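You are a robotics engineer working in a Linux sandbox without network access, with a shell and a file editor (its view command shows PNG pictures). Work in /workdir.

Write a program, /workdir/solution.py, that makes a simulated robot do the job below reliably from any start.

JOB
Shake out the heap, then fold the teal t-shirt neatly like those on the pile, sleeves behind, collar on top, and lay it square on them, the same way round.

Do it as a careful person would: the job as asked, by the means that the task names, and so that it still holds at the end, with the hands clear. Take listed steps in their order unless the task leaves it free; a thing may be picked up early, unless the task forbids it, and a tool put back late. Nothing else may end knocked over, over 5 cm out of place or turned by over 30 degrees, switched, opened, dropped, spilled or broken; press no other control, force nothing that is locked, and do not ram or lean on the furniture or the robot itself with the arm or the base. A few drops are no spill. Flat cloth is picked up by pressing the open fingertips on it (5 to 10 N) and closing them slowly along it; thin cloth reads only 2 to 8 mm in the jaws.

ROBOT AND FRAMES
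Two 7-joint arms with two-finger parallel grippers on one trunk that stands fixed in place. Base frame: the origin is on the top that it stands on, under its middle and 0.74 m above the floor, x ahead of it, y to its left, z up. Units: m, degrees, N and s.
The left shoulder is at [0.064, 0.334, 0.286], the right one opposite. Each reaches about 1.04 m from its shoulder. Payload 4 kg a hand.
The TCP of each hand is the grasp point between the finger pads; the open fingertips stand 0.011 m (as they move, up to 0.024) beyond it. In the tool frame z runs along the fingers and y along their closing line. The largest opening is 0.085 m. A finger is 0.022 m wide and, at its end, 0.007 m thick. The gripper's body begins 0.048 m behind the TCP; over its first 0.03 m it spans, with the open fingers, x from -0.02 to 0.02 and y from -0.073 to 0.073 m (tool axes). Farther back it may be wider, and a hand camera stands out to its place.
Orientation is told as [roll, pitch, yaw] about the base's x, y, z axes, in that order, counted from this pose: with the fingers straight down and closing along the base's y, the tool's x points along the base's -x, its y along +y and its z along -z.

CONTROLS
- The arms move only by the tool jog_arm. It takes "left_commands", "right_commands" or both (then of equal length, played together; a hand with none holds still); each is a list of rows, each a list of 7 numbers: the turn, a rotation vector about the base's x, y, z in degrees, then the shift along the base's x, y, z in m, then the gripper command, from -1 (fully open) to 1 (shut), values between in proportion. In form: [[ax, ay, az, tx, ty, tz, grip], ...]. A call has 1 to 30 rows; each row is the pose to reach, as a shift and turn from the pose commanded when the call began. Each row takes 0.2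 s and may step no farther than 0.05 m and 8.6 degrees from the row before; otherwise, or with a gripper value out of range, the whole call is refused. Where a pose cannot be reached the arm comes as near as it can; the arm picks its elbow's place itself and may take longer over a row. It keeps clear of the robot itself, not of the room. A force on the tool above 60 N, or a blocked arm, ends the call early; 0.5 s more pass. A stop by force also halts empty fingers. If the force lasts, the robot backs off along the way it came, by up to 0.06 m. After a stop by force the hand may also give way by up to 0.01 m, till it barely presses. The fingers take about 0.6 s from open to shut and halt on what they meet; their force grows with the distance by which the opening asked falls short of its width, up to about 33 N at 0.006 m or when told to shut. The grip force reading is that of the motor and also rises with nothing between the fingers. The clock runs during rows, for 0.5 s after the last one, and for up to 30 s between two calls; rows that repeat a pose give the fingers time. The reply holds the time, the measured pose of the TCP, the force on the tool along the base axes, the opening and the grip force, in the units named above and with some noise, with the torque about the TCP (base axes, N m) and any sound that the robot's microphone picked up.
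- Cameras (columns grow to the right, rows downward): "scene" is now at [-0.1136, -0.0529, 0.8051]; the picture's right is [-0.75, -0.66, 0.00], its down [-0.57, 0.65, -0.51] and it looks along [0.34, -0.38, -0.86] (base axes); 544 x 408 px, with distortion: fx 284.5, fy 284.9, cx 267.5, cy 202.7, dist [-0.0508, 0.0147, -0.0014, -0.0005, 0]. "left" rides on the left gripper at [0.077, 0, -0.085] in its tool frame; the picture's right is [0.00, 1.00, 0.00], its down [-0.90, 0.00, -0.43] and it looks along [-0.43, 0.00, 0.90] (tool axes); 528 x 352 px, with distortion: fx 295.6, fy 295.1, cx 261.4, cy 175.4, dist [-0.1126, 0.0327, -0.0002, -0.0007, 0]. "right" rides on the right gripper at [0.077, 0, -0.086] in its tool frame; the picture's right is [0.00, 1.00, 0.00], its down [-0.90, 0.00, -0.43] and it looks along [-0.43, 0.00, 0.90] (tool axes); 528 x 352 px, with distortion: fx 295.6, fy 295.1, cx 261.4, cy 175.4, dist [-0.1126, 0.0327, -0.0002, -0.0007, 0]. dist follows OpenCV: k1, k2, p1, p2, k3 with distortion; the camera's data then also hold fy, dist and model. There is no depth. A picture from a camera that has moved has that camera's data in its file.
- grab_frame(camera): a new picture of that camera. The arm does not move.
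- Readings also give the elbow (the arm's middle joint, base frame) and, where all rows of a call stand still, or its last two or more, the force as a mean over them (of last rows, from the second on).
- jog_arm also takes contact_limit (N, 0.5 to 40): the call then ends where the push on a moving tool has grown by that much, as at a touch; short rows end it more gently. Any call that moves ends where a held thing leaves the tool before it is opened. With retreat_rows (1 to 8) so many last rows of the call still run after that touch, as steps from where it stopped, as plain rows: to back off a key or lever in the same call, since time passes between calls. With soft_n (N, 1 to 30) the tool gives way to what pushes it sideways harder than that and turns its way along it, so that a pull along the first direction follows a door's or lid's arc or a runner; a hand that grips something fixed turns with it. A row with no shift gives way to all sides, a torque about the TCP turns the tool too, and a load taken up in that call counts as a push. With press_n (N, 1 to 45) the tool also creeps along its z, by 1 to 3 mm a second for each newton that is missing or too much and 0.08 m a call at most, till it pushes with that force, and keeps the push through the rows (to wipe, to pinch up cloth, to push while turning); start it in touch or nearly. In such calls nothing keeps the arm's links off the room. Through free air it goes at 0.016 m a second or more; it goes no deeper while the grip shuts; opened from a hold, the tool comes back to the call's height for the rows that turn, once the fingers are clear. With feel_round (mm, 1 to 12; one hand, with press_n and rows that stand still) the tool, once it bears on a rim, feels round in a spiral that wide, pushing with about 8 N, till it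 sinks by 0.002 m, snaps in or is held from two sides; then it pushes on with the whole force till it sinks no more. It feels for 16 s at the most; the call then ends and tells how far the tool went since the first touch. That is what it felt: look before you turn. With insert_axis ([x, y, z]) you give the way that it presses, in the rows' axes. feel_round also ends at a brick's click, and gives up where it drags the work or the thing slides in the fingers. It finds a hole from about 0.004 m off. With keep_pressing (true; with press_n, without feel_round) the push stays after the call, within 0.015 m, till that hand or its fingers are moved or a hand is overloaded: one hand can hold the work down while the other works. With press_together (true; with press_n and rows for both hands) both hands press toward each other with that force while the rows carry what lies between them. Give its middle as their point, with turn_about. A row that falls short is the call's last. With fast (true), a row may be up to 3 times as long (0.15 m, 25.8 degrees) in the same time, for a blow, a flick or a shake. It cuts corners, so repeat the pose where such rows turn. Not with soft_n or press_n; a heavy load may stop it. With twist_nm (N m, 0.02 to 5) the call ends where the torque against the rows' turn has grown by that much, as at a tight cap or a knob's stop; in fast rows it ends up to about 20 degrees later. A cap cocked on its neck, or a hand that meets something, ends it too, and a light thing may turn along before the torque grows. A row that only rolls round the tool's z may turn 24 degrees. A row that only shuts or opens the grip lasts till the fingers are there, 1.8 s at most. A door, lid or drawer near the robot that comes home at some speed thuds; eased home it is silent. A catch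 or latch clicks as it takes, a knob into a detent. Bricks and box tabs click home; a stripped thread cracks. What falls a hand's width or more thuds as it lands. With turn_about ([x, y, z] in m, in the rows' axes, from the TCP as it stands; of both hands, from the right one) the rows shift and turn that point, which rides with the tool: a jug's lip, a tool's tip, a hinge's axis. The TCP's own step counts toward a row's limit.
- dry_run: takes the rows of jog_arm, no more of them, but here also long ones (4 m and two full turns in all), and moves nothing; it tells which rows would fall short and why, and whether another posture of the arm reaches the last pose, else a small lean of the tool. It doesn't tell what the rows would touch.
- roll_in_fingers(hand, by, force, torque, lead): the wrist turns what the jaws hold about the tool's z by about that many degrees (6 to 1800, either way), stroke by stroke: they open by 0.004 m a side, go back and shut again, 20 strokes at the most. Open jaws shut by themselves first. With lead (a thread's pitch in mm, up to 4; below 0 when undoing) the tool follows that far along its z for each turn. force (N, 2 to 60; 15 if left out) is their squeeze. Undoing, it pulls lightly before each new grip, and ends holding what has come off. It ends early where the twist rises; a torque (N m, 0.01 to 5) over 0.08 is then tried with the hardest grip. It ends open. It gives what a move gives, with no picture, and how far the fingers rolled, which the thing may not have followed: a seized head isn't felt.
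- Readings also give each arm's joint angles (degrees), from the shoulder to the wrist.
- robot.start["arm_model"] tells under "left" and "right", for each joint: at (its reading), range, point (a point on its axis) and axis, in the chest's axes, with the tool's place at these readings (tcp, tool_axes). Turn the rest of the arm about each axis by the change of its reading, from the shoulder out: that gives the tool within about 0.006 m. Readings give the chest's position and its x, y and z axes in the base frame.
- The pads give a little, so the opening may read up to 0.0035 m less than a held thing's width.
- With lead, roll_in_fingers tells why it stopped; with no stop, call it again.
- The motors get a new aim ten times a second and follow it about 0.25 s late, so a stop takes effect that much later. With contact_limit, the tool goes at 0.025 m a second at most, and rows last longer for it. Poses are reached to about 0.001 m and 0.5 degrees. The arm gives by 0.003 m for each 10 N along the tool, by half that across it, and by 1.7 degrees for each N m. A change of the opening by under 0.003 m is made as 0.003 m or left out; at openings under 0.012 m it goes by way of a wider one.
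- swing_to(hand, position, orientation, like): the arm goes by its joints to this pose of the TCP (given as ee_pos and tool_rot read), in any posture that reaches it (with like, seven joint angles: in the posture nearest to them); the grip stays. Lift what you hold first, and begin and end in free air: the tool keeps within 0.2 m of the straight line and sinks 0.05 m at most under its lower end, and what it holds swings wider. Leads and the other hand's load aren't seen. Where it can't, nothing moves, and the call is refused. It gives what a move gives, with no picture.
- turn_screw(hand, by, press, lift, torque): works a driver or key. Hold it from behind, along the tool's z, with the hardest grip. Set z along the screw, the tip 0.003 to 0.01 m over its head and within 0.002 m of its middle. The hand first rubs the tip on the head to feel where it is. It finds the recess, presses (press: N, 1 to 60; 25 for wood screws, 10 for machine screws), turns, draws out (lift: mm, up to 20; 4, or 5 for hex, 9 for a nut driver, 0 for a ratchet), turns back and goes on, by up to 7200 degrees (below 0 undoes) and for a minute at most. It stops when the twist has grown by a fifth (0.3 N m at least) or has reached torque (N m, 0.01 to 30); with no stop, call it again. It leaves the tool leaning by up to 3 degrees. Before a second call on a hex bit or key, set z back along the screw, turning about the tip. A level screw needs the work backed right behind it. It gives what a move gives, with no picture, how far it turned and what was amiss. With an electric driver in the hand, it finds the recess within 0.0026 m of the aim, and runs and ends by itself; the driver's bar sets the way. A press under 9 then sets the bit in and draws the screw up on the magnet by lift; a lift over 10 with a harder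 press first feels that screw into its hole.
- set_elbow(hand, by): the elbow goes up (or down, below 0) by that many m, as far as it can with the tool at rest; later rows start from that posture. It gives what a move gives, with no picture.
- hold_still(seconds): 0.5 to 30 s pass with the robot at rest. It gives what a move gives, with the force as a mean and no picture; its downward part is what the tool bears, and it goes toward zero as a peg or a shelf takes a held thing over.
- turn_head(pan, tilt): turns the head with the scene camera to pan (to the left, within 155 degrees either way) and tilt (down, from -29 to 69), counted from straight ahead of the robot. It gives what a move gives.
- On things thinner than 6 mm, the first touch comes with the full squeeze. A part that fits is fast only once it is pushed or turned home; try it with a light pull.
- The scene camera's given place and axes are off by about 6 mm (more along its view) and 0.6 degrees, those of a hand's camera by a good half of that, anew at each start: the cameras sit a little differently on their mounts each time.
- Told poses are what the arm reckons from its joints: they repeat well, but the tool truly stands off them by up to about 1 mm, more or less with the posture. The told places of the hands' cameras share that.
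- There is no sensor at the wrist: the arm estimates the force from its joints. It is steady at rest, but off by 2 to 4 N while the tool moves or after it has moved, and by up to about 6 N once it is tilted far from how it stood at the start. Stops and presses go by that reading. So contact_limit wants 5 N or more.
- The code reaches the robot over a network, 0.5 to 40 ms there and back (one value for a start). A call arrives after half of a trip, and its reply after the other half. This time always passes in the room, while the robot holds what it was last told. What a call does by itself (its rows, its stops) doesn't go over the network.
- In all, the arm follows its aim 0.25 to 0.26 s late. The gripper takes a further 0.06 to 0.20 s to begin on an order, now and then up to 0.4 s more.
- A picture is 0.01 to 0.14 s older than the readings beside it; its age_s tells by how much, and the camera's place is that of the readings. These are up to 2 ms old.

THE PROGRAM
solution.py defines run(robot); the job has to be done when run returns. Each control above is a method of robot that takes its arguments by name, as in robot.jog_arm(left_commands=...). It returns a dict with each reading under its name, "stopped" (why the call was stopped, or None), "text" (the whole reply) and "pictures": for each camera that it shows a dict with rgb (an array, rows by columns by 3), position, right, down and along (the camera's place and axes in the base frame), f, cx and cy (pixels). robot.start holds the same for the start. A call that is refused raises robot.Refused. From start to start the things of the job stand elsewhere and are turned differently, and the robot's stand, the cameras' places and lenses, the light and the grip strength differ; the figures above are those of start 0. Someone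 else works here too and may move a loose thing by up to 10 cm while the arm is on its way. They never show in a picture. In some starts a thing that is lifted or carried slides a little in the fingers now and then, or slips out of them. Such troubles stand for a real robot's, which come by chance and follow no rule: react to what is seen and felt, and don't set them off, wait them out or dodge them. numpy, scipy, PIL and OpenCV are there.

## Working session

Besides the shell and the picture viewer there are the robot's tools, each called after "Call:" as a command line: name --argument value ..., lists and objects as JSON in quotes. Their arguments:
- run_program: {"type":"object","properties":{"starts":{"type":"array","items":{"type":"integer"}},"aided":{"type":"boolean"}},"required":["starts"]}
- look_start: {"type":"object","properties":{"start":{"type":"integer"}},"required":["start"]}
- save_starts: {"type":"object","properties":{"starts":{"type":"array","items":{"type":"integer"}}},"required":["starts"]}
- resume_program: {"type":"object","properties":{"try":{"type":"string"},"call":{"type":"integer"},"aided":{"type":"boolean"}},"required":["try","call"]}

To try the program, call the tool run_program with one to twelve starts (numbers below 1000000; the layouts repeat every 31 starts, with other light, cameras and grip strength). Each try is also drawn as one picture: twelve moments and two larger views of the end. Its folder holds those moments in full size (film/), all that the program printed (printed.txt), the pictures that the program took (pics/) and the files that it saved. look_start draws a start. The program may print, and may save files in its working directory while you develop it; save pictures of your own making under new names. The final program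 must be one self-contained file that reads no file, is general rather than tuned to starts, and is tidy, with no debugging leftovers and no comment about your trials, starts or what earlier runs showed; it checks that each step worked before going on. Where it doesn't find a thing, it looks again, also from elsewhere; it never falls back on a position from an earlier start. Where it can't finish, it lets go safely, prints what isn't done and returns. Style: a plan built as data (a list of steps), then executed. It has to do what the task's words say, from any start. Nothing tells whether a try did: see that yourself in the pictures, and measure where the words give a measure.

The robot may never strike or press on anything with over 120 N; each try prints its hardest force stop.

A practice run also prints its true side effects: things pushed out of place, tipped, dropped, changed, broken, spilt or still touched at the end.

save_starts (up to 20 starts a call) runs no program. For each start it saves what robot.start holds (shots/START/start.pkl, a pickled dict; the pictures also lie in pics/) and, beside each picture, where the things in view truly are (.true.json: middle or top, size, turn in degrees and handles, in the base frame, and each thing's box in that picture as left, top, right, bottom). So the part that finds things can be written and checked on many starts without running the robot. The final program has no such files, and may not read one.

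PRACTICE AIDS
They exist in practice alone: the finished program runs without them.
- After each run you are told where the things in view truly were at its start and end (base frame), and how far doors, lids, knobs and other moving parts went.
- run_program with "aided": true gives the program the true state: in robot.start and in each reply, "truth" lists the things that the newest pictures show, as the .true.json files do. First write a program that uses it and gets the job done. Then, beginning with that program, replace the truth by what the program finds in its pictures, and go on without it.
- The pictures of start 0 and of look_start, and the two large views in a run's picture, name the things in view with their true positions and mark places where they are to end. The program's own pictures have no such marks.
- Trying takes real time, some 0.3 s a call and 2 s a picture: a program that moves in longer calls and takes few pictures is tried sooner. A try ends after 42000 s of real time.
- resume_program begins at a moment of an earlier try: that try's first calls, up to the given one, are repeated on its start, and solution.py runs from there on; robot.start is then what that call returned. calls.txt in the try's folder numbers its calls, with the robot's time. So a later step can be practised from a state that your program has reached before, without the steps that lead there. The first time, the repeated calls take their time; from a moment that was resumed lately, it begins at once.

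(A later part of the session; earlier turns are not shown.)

```bash
cd /workdir; ls; wc -l src/*.py
```

```text
dev
old
pics
runs
shots
solution.py
src
start0
    84 src/a_head.py
   208 src/b_arm.py
   254 src/c_robot.py
   223 src/d_vision.py
   393 src/e_routes.py
   314 src/f_steps.py
    46 src/g_plan.py
    14 src/t_lib.py
   117 src/t_mock.py
    15 src/t_plan.py
     0 src/v0.py
    38 src/v1.py
     9 src/v2.py
    16 src/v3.py
     8 src/v4.py
    13 src/v5.py
    17 src/v6.py
    10 src/v7.py
   117 src/z_dev.py
  1896 total
```

```bash
cd /workdir/src; cat a_head.py b_arm.py c_robot.py
```

```text
"""Shake out a t-shirt, fold it like those on the pile and lay it on them.

Lengths are in metres and angles in degrees, in the robot's base frame.
"""
import itertools
from dataclasses import dataclass, field, replace
from functools import cached_property

import cv2
import numpy as np
from scipy import ndimage
from scipy.spatial.transform import Rotation

HANDS = ('left', 'right')
UP = np.array([0.0, 0.0, 1.0])


class Trouble(Exception):
    """A step didn't work; `then` names the step to go on with."""

    def __init__(self, why, then=None):
        super().__init__(why)
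        self.then = then


class Missed(Trouble):
    """A pinch caught nothing; the cloth still lies much as it did."""


# ---------------------------------------------------------------- geometry

def norm(v):
    return np.linalg.norm(v, axis=-1)


def unit(v):
    return v / np.maximum(norm(v), 1e-9)[..., None]


def heading(angle):
    return np.stack([np.cos(np.radians(angle)), np.sin(np.radians(angle))], -1)


def bearing(v):
    return np.degrees(np.arctan2(v[..., 1], v[..., 0]))


def wrap(angle):
    return (angle + 180) % 360 - 180


def lifted(xy, z):
    """Points of the table plane, given a height."""
    xy = np.asarray(xy, float)
    return np.concatenate([xy, np.broadcast_to(z, xy.shape[:-1])[..., None]], -1)


@dataclass
class Frame:
    """Axes on the table: s runs along the angle, t to the left of it."""
    origin: np.ndarray
    angle: float

    def at(self, s, t=0.0):
        s, t = np.asarray(s)[..., None], np.asarray(t)[..., None]
        return self.origin + s * heading(self.angle) + t * heading(self.angle + 90)

    def of(self, xy):
        d = xy - self.origin
        return (d * heading(self.angle)).sum(-1), (d * heading(self.angle + 90)).sum(-1)


@dataclass
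class Box(Frame):
    """A rectangle about its origin, with the height of its top."""
    length: float
    width: float
    top: float = 0.0

    def outside(self, xy):
        """How far points lie outside the edges; below 0 inside."""
        s, t = self.of(xy)
        return np.maximum(np.abs(s) - self.length / 2, np.abs(t) - self.width / 2)


# ---------------------------------------------------------------- arm model
# A pose is [x, y, z, yaw, lean x, lean y]: the TCP of the upright hand, the side that its
# camera is on (the fingers close across it) and the angle by which it leans on its fingertips.

SHOULDER = {'left': np.array([0.06, 0.33, 0.286]), 'right': np.array([0.06, -0.33, 0.286])}
UPPER_ARM, FOREARM, HAND_LENGTH = 0.421, 0.314, 0.3095
FINGERTIPS = 0.018                          # where they hold cloth, beyond the TCP
HAND_CAMERA = np.array([0.077, 0.0, -0.085])
HAND_CAMERA_AXES = np.array([[0, 1, 0], [-0.9, 0, -0.43], [-0.43, 0, 0.9]]).T
HAND_BALLS = np.array([                     # x, y, z in the tool frame, and radius
    [0, 0.018, 0, 0.014], [0, -0.018, 0, 0.014], [0, 0.036, -0.058, 0.026],
    [0, -0.036, -0.058, 0.026], [0.083, 0, -0.097, 0.032], [0, 0, -0.11, 0.045],
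    [0, 0, -0.175, 0.047], [0, 0, -0.24, 0.047], [0, 0, -0.31, 0.052]])
ALONG_FOREARM, ALONG_UPPER_ARM = np.arange(1, 5)[:, None] / 4, np.arange(1, 6)[:, None] / 5
ARM_RADII = np.r_[HAND_BALLS[:, 3], np.full(9, 0.053)]
WARY_RADII = np.r_[HAND_BALLS[:, 3], np.full(9, 0.068)]     # the elbows may drift
POSTS = np.array([[0, 0, 0.057], [0.06, 0.33, 0.048], [0.06, -0.33, 0.048]])    # x, y, radius
BODY_BALLS = np.array(
    [[0, 0, z, 0.058] for z in (0.02, 0.07, 0.12)]
    + [[-0.27 * (z - 0.14), 0, z, 0.04] for z in np.arange(0.19, 0.85, 0.08)]
    + [[x, y, z, r] for x, y, r in POSTS[1:] for z in (0.03, 0.09, 0.15, 0.21)])

LEANS = {
    'fixed': np.zeros((1, 2)),
    'pinch': np.arange(-30, 31, 6)[:, None] * np.array([1.0, 0.0]),     # both tips stay level
    'free': np.vstack([np.zeros((1, 2))] + [
        size * heading(np.arange(count) * 360 / count)
        for size, count in ((11, 8), (22, 8), (35, 12), (50, 12))])}
TOO_HARD = 20.0


@dataclass
class Key:
    """A waypoint of one hand; `freedom` and `slack` tell how its lean and yaw may vary."""
    point: np.ndarray
    yaw: float
    gap: float = 0.0
    lean: np.ndarray = field(default_factory=lambda: np.zeros(2))
    freedom: str = 'free'
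    slack: float = 0.0
    step: float = 0.045
    slide: np.ndarray = field(default_factory=lambda: np.zeros(2))     # while the fingers shut


def tool_axes(pose):
    """The tool's axes, as the columns of a matrix."""
    c, s = np.moveaxis(heading(pose[..., 3]), -1, 0)
    o = np.zeros_like(c)
    upright = np.stack([c, s, o, s, -c, o, o, o, o - 1], -1).reshape(c.shape + (3, 3))
    tilt = np.radians(np.stack([-pose[..., 5], pose[..., 4], o], -1)).reshape(-1, 3)
    return Rotation.from_rotvec(tilt).as_matrix().reshape(upright.shape) @ upright


def tcp_shift(axes):
    """How far the TCP moves as the hand leans over."""
    return -FINGERTIPS * (axes[..., 2] + UP)


def tcp_of(pose):
    return pose[..., :3] + tcp_shift(tool_axes(pose))


def ramp(value, easy, limit):
    """A cost that starts at `easy`, is 1 at `limit` and rises steeply beyond it."""
    v = np.maximum((value - easy) / (limit - easy), 0)
    return np.minimum(v, 1) ** 2 + 3 * TOO_HARD * np.maximum(v - 1, 0)


def gap_between(balls, radii, others, other_radii):
    """The least distance between two sets of balls."""
    square = ((balls ** 2).sum(-1)[..., None] + (others ** 2).sum(-1)[..., None, :]
              - 2 * balls @ np.swapaxes(others, -1, -2))
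    return (np.sqrt(np.maximum(square, 0)) - radii[:, None] - other_radii).min((-1, -2))


class Arm:
    """One arm, elbow up, at an array of poses."""

    def __init__(self, hand, pose):
        axes, shoulder = tool_axes(pose), SHOULDER[hand]
        tcp = pose[..., :3] + tcp_shift(axes)
        wrist = tcp - HAND_LENGTH * axes[..., 2]
        self.span = norm(wrist - shoulder)
        self.radius = norm((wrist - shoulder)[..., :2])
        out = unit(wrist - shoulder)
        d = np.clip(self.span, 0.12, UPPER_ARM + FOREARM - 1e-3)[..., None]
        foot = (UPPER_ARM ** 2 - FOREARM ** 2 + d * d) / (2 * d)
        rise = np.sqrt(np.maximum(UPPER_ARM ** 2 - foot ** 2, 0))
        self.elbow = shoulder + foot * out + rise * unit(UP - out * out[..., 2:])
        along = (unit(wrist - self.elbow) * axes[..., 2]).sum(-1)
        self.bend = np.degrees(np.arccos(np.clip(along, -1, 1)))
        side = np.cross(UP, out)
        self.twist = np.degrees(np.arctan2((side * axes[..., 0]).sum(-1),
                                           -(side * axes[..., 1]).sum(-1)))
        self.shoulder, self.wrist, self.fingers = shoulder, wrist, axes[..., 2]
        wrist, elbow = wrist[..., None, :], self.elbow[..., None, :]
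        self.balls = np.concatenate([
            tcp[..., None, :] + HAND_BALLS[:, :3] @ np.swapaxes(axes, -1, -2),
            wrist + ALONG_FOREARM * (elbow - wrist),
            elbow + ALONG_UPPER_ARM * (shoulder - elbow)], -2)

    def joints(self):
        """The joint angles, from the shoulder to the wrist, but for a lean to the side."""
        mirror, way = np.sign(self.shoulder[1]), bearing(self.wrist - self.shoulder)
        links = np.array([self.elbow - self.shoulder, self.wrist - self.elbow, self.fingers])
        tilts = np.degrees(np.arctan2(links[:, :2] @ heading(way), links[:, 2]))
        shoulder, elbow, wrist = wrap(np.diff(tilts, prepend=0))
        return [-mirror * way, shoulder, 0, elbow, 0, wrist, -mirror * self.twist]

    def strain(self, pile=None):
        """The cost of nearing a joint's end, the robot's body, the table or the pile."""
        body = gap_between(self.balls[..., :-1, :], ARM_RADII[:-1],
                           BODY_BALLS[:, :3], BODY_BALLS[:, 3])
        own = norm(self.balls[..., :7, :] - self.shoulder) - ARM_RADII[:7] - 0.07
        low, radii = self.balls[..., 2:6, :], ARM_RADII[2:6]
        ground = low[..., 2] - radii
        if pile is not None:
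            ground = np.minimum(ground, np.maximum(ground - pile.top,
                                                   pile.outside(low[..., :2]) - radii))
        return (ramp(self.span, 0.30, 0.262) + ramp(self.span, 0.66, 0.715)
                + ramp(self.bend, 100, 113)
                + ramp(np.abs(self.twist), 115, 152) + ramp(self.radius, 0.25, 0.15)
                + ramp(body, 0.04, 0.012) + ramp(own.min(-1), 0.08, 0.03)
                + ramp(ground.min(-1), 0.025, 0.006))

    def crowding(self, balls):
        """The cost of nearing the other arm."""
        return ramp(gap_between(self.balls, WARY_RADII, balls, WARY_RADII), 0.055, 0.018)


class Choices:
    """The poses that one hand may take at each of its keys."""

    def __init__(self, hand, keys, turn, skew, pile):
        count = len(LEANS['free'])
        self.poses = np.zeros((len(keys), count, 6))
        extras = np.zeros((len(keys), count))
        for poses, extra, key in zip(self.poses, extras, keys):
            leans = np.resize(LEANS[key.freedom], (count, 2))
            yaw = key.yaw + skew * key.slack
            poses[:, :4] = *key.point, yaw + turn
            poses[:, 4:] = Frame(key.lean, yaw).at(*leans.T)
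            extra[:] = ((norm(leans) / (20 if key.freedom == 'pinch' else 50)) ** 2
                        + (skew * key.slack / 50) ** 2)
        self.arm = Arm(hand, self.poses)
        self.cost = self.arm.strain(pile) + extras + ramp(norm(self.poses[..., 4:]), 55, 72)
        before, after = self.poses[:-1, :, None], self.poses[1:, None, :]
        room = 15 + 170 * norm(after[..., :3] - before[..., :3])
        wanted = np.diff([key.lean for key in keys], axis=0)[:, None, None]
        jump = np.abs(self.arm.twist[1:, None, :] - self.arm.twist[:-1, :, None]) > 180
        sway = (norm(after[..., 4:] - before[..., 4:] - wanted) / room) ** 2
        self.change = sway + sway ** 2 / 2 + 5 * TOO_HARD * jump

    def best(self, other=None):
        """The cheapest chain of poses: its cost, the poses and the arm's balls."""
        cost = self.cost if other is None else self.cost + self.arm.crowding(other[:, None])
        total, back = cost[0], []
        for change, here in zip(self.change, cost[1:]):
            back.append((total[:, None] + change).argmin(0))
            total = (total[:, None] + change).min(0) + here
        chain = [total.argmin()]
        for step in reversed(back):
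            chain.insert(0, step[chain[0]])
        index = np.arange(len(chain)), chain
        return total.min(), self.poses[index], self.arm.balls[index]


@dataclass
class Route:
    """Keys of one or both hands, played together, and the poses chosen for them."""
    keys: dict
    poses: dict
    cost: float


def solve(keys, pile=None, turns=(0, 180)):
    """Choose each hand's camera side and leans so that the arms stay at ease and apart."""
    options = []
    for hand in keys:
        skews = (-1, -0.5, 0, 0.5, 1) if any(key.slack for key in keys[hand]) else (0,)
        choices = [Choices(hand, keys[hand], turn, skew, pile) for turn in turns for skew in skews]
        options.append([(choice, choice.best()) for choice in choices])
    best = Route(keys, {}, np.inf)
    for pick in sorted(itertools.product(*options), key=lambda p: sum(a[0] for _, a in p))[:16]:
        choices, alone = zip(*pick)
        least = sum(chain[0] for chain in alone)
        for first in range(len(pick)):      # the hand that gives way first
            if least + 3 * first >= best.cost:
                break
            chains = list(alone)
            if len(pick) == 2:
                for i in (first, 1 - first, first, 1 - first):
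                    chains[i] = choices[i].best(chains[1 - i][2])
            cost = sum(chain[0] for chain in chains)
            if cost < best.cost:
                best = Route(keys, {hand: chain[1] for hand, chain in zip(keys, chains)}, cost)
    return best


def solve_either(tracks, pile=None):
    """Solve one or two tracks of keys, giving each to the hand that suits it best."""
    route = min((solve(dict(zip(hands, tracks)), pile)
                 for hands in itertools.permutations(HANDS, len(tracks))), key=lambda r: r.cost)
    if route.cost > 0.8 * TOO_HARD:         # then the fingers may close somewhat askew
        route = solve({hand: [replace(key, slack=30) for key in track]
                       for hand, track in route.keys.items()}, pile)
    return route

# ---------------------------------------------------------------- moving the robot

FULL_GAP = 0.085
HOVER = 0.17                # the least height at which an arm swings
PRESS, TOUCH, FIRM_GRIP, EMPTY_GAP = 7.0, 8.0, 12.0, 0.0008
SHUT_TIPS = 0.024           # how far the shut fingers reach beyond the TCP


def grip_command(gap):
    return float(np.clip(1 - 2 * gap / FULL_GAP, -1, 1))


def other_hand(hand):
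    return HANDS[1 - HANDS.index(hand)]


def stride(a, b, step, turn):
    """How many rows it takes from one pose to the next."""
    return max(norm(b[:3] - a[:3]) / step, norm(b[3:6] - a[3:6]) / turn)


def shaded(eye, points, balls, radii):
    """Which points some balls hide from an eye."""
    rays, offsets = unit(points - eye[..., None, :]), balls - eye[..., None, :]
    along = rays @ np.swapaxes(offsets, -1, -2)
    miss = (offsets ** 2).sum(-1)[..., None, :] - along ** 2
    return ((along > 0.15) & (miss < radii ** 2)).any(-1)


def view_poses(hand, points):
    """Poses from which a hand's camera looks down on some points, and their costs."""
    middle = (points.min(0) + points.max(0)) / 2
    home = unit(SHOULDER[hand][:2] - middle)
    yaw, height, shift = (v.ravel() for v in np.meshgrid(
        np.arange(0, 360, 20), (0.38, 0.44, 0.5, 0.56), (-0.07, 0, 0.07, 0.15, 0.25)))
    eye = lifted(middle + shift[:, None] * home, height)
    lean = np.degrees(np.arctan2(shift, height))[:, None] * home - 18 * heading(yaw)
    poses = np.c_[eye, yaw, lean]
    axes = tool_axes(poses)
    poses[:, :3] -= axes @ HAND_CAMERA + tcp_shift(axes)
    local = (lifted(points, 0.0) - eye[:, None]) @ axes @ HAND_CAMERA_AXES
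    x, y = np.moveaxis(local[..., :2] / np.maximum(local[..., 2:], 1e-3), -1, 0)
    arm = Arm(hand, poses)
    hidden = ((np.abs(x) > 0.86) | (np.abs(y) > 0.56) | behind_fingers(x, y)
              | shaded(eye, lifted(points, 0.0), arm.balls, ARM_RADII))
    return poses, arm.strain() + 25 * hidden.mean(-1) + 7 * height + (shift / 0.09) ** 2


class Rig:
    """The robot, moved by poses and routes."""

    def __init__(self, robot):
        self.robot, self.state, self.pile = robot, dict(robot.start), None
        self.gap = {hand: self.state[hand + '_width'] for hand in HANDS}

    def call(self, name, **arguments):
        try:
            reply = getattr(self.robot, name)(**arguments)
        except self.robot.Refused as refusal:
            raise Trouble(f'the robot refused a move ({refusal})') from refusal
        self.state.update(reply)
        return reply

    def axes(self, hand):
        turn = Rotation.from_euler('xyz', self.state[hand + '_tool_rot'], degrees=True)
        return turn.as_matrix() * [-1, 1, -1]

    def pose(self, hand):
        axes = self.axes(hand)
        lean = np.degrees(np.arccos(np.clip(-axes[2, 2], -1, 1))) * unit(-axes[:2, 2])
        pose = np.r_[self.state[hand + '_ee_pos'] - tcp_shift(axes), 0, lean]
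        x, y, _ = axes[:, 0] @ tool_axes(pose)
        pose[3] = -np.degrees(np.arctan2(y, x))
        return pose

    def holds(self, hand):
        return self.gap[hand] == 0 and self.state[hand + '_width'] > EMPTY_GAP

    def play(self, rows, **options):
        """Play rows of pose and gap for one or both hands; tells why it stopped, if it did."""
        count = len(next(iter(rows.values())))
        for part in np.array_split(np.arange(count), -(-count // 29)):
            commands = {}
            for hand, track in rows.items():
                turn = Rotation.from_matrix(tool_axes(track[part]) @ self.axes(hand).T)
                moves = np.c_[turn.as_rotvec(degrees=True), tcp_of(track[part]) - self.state[hand + '_ee_pos'],
                              [grip_command(gap) for gap in track[part, 6]]]
                halfway = np.r_[moves[0, :6] / 2, moves[0, 6]]
                commands[hand + '_commands'] = [halfway.tolist()] + moves.tolist()
                self.gap[hand] = track[part[-1], 6]
            stopped = self.call('jog_arm', **commands, **options)['stopped']
            if stopped:
                return stopped
        return None

    def arrive(self, rows, **options):
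        stopped = self.play(rows, **options)
        if stopped:
            raise Trouble(f'a move was stopped ({stopped})')
        for hand, track in rows.items():
            if norm(track[-1, :3] - self.pose(hand)[:3]) > 0.02:
                raise Trouble(f'the {hand} hand fell short')

    def rows(self, route, first=0, last=None):
        """Rows from where the hands are through some keys of a route."""
        rows = {hand: [] for hand in route.keys}
        now = {hand: self.pose(hand) for hand in route.keys}
        for hand, pose in now.items():
            yaw = route.poses[hand][first, 3]
            pose[3] = yaw + wrap(pose[3] - yaw)
        for i in range(len(next(iter(route.keys.values()))))[first:last]:
            count = 1 + int(max(stride(now[hand], route.poses[hand][i], keys[i].step,
                                       155 * keys[i].step) for hand, keys in route.keys.items()))
            for hand, keys in route.keys.items():
                way = np.linspace(now[hand], route.poses[hand][i], count + 1)[1:]
                rows[hand] += [np.r_[pose, keys[i].gap] for pose in way]
                now[hand] = way[-1]
        return {hand: np.array(track) for hand, track in rows.items()}

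    def follow(self, route, first=0, last=None, **options):
        self.arrive(self.rows(route, first, last), **options)

    def rests(self, hand):
        """Poses at which an idle hand may wait, the present one first."""
        centre = SHOULDER[hand][:2]
        return np.array([self.pose(hand)] + [[*(centre + 0.38 * heading(way)), 0.27, way, 0, 0]
                                             for way in np.sign(centre[1]) * np.array([0, 30, 60, 90])])

    def rest_beside(self, hand, balls, extra=0.0):
        """The nearest rest that keeps a hand clear of the other arm's balls along a route."""
        rests = self.rests(hand)
        room = gap_between(Arm(hand, rests[:, None]).balls, ARM_RADII, balls, ARM_RADII).min(-1)
        cost = ramp(room, 0.14, 0.06) + ramp(rests[:, 2], 0.12, 0.09) + extra
        return rests[np.argmin(cost + 0.1 * np.arange(len(rests)))]

    def elbow_drift(self, hand):
        return norm(Arm(hand, self.pose(hand)).elbow - self.state[hand + '_elbow'])

    def raise_elbows(self):
        """Undo the sideways drift that the elbows pick up as the wrists turn."""
        for hand in HANDS:
            if self.elbow_drift(hand) > 0.14:
                self.call('set_elbow', hand=hand, by=0.2)

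    def swing(self, hand, pose):
        """Take an empty hand to a pose by its joints, elbow up; tells whether the way was free."""
        if np.allclose(pose[:3], self.pose(hand)[:3], atol=0.003) and self.elbow_drift(hand) < 0.1:
            if np.allclose(tool_axes(pose), self.axes(hand), atol=0.02):
                return True
        turn = Rotation.from_matrix(tool_axes(pose) * [-1, 1, -1])
        try:
            self.call('swing_to', hand=hand, position=tcp_of(pose).tolist(),
                      orientation=turn.as_euler('xyz', degrees=True).tolist(),
                      like=np.array(Arm(hand, pose).joints()).tolist())
        except Trouble:
            return False
        return norm(pose[:3] - self.pose(hand)[:3]) < 0.02

    def travel(self, goals):
        """Take the empty hands to their goals in turn, by way of their rests if they would meet."""
        def crowded(hand):
            idle = other_hand(hand)
            return Arm(hand, goals[hand]).crowding(Arm(idle, self.pose(idle)).balls)
        for aside in ((), HANDS[:1], HANDS[1:], HANDS):
            for hand in aside:
                self.swing(hand, self.rests(hand)[2])
            first, second = sorted(HANDS, key=crowded)
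            if self.swing(first, goals[first]):
                if self.swing(second, goals[second]):
                    return True
            elif self.swing(second, goals[second]) and self.swing(first, goals[first]):
                return True
        return False

    def approach(self, route):
        """Go to a route's first keys; a hand with no part in it waits out of the way."""
        if route.cost > 4 * TOO_HARD:
            raise Trouble('the cloth lies where the hands cannot get at it')
        goals = {hand: poses[0] for hand, poses in route.poses.items()}
        for hand in set(HANDS) - set(goals):
            busy = other_hand(hand)
            goals[hand] = self.rest_beside(hand, Arm(busy, route.poses[busy]).balls)
        if not self.travel(goals):
            raise Trouble("the arms are in each other's way")

    def work_fingers(self, hands, gaps, rise=0.0, **options):
        rows = [[0, 0, 0, 0, 0, rise, grip_command(gap)] for gap in gaps]
        self.call('jog_arm', **{hand + '_commands': rows for hand in hands}, **options)
        self.gap.update({hand: gaps[-1] for hand in hands})

    def pinch(self, route, firm=True):
        """Come down from a route's first keys, press the fingertips on the cloth and close."""
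        rows, commands = self.rows(route, 1, 2), {}
        for hand, track in rows.items():
            track[:, :2] -= np.linspace(0, 1, len(track) + 2)[2:, None] ** 0.5 * route.keys[hand][1].slide
        self.arrive(rows)
        for hand, keys in route.keys.items():
            shut = [[0, 0, 0, *keys[1].slide.tolist(), 0, 1]] * (2 if keys[1].slide.any() else 1)
            commands[hand + '_commands'] = [[0] * 6 + [grip_command(keys[1].gap)]] * 3 + shut
            self.gap[hand] = 0.0
        self.call('jog_arm', **commands, press_n=PRESS)
        weak = [hand for hand in route.keys if firm and self.state[hand + '_gripper_force'] < FIRM_GRIP]
        if weak:
            self.work_fingers(weak, [0.0, 0.011, 0.0], rise=0.004)
        for hand in route.keys:
            if not self.holds(hand):
                raise Missed(f'the {hand} hand caught no cloth')

    def feel_height(self, xy):
        """The height of what lies at a place, by a light touch of the shut fingers."""
        heights = (HOVER + 0.02, HOVER - 0.04, SHUT_TIPS + 0.005, HOVER + 0.02)
        route = min((solve_either([[Key(lifted(xy, z), yaw, freedom='pinch') for z in heights]])
                     for yaw in (0, 45, 90, 135)), key=lambda option: option.cost)
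        hand, = route.keys
        self.approach(route)
        self.work_fingers([hand], [0.0])
        self.follow(route, 1, 2)
        height = np.inf
        for _ in range(4):              # a stop counts once it comes twice at the same height
            before, touched = height, self.play(self.rows(route, 2, 3), contact_limit=TOUCH)
            height = self.pose(hand)[2] - SHUT_TIPS
            if not touched or before - height < 0.006:
                break
        self.follow(route, 3)
        return min(before, height + 0.002) if touched else 0.0

    def picture(self, camera):
        """A picture at rest; a hand's fingers are first opened to its sides."""
        if camera in HANDS:
            self.work_fingers([camera], [FULL_GAP])
        data = self.call('grab_frame', camera=camera)['pictures'][camera]
        balls = np.vstack([Arm(hand, self.pose(hand)).balls for hand in HANDS] + [BODY_BALLS[:, :3]])
        return Picture(data, balls, np.r_[ARM_RADII, ARM_RADII, BODY_BALLS[:, 3]], camera in HANDS)

    def stand_over(self, points, shun=None):
        """Bring the hand camera with the best view of some points above them; tells whose."""
        options = []
        for hand in HANDS:
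            poses, cost = view_poses(hand, points)
            now = self.pose(hand)
            cost = cost + norm(poses[:, :3] - now[:3]) + 6 * (hand == shun)
            cost += np.abs(Arm(hand, poses).twist - Arm(hand, now).twist) / 300
            best = poses[cost.argmin()]
            unlike = np.where(np.abs(wrap(poses[:, 3] - best[3])) > 50, cost, np.inf)
            options += [(cost.min(), hand, best), (unlike.min() + 2, hand, poses[unlike.argmin()])]
        for _, hand, pose in sorted(options, key=lambda option: option[0]):
            idle, eye = other_hand(hand), tcp_of(pose) + tool_axes(pose) @ HAND_CAMERA
            hidden = shaded(eye, lifted(points, 0.0), Arm(idle, self.rests(idle)).balls, ARM_RADII + 0.03)
            rest = self.rest_beside(idle, Arm(hand, pose[None]).balls, 30 * hidden.mean(-1))
            if self.travel({hand: pose, idle: rest}):
                return hand
        raise Trouble("neither hand gets over the cloth to look at it")
```

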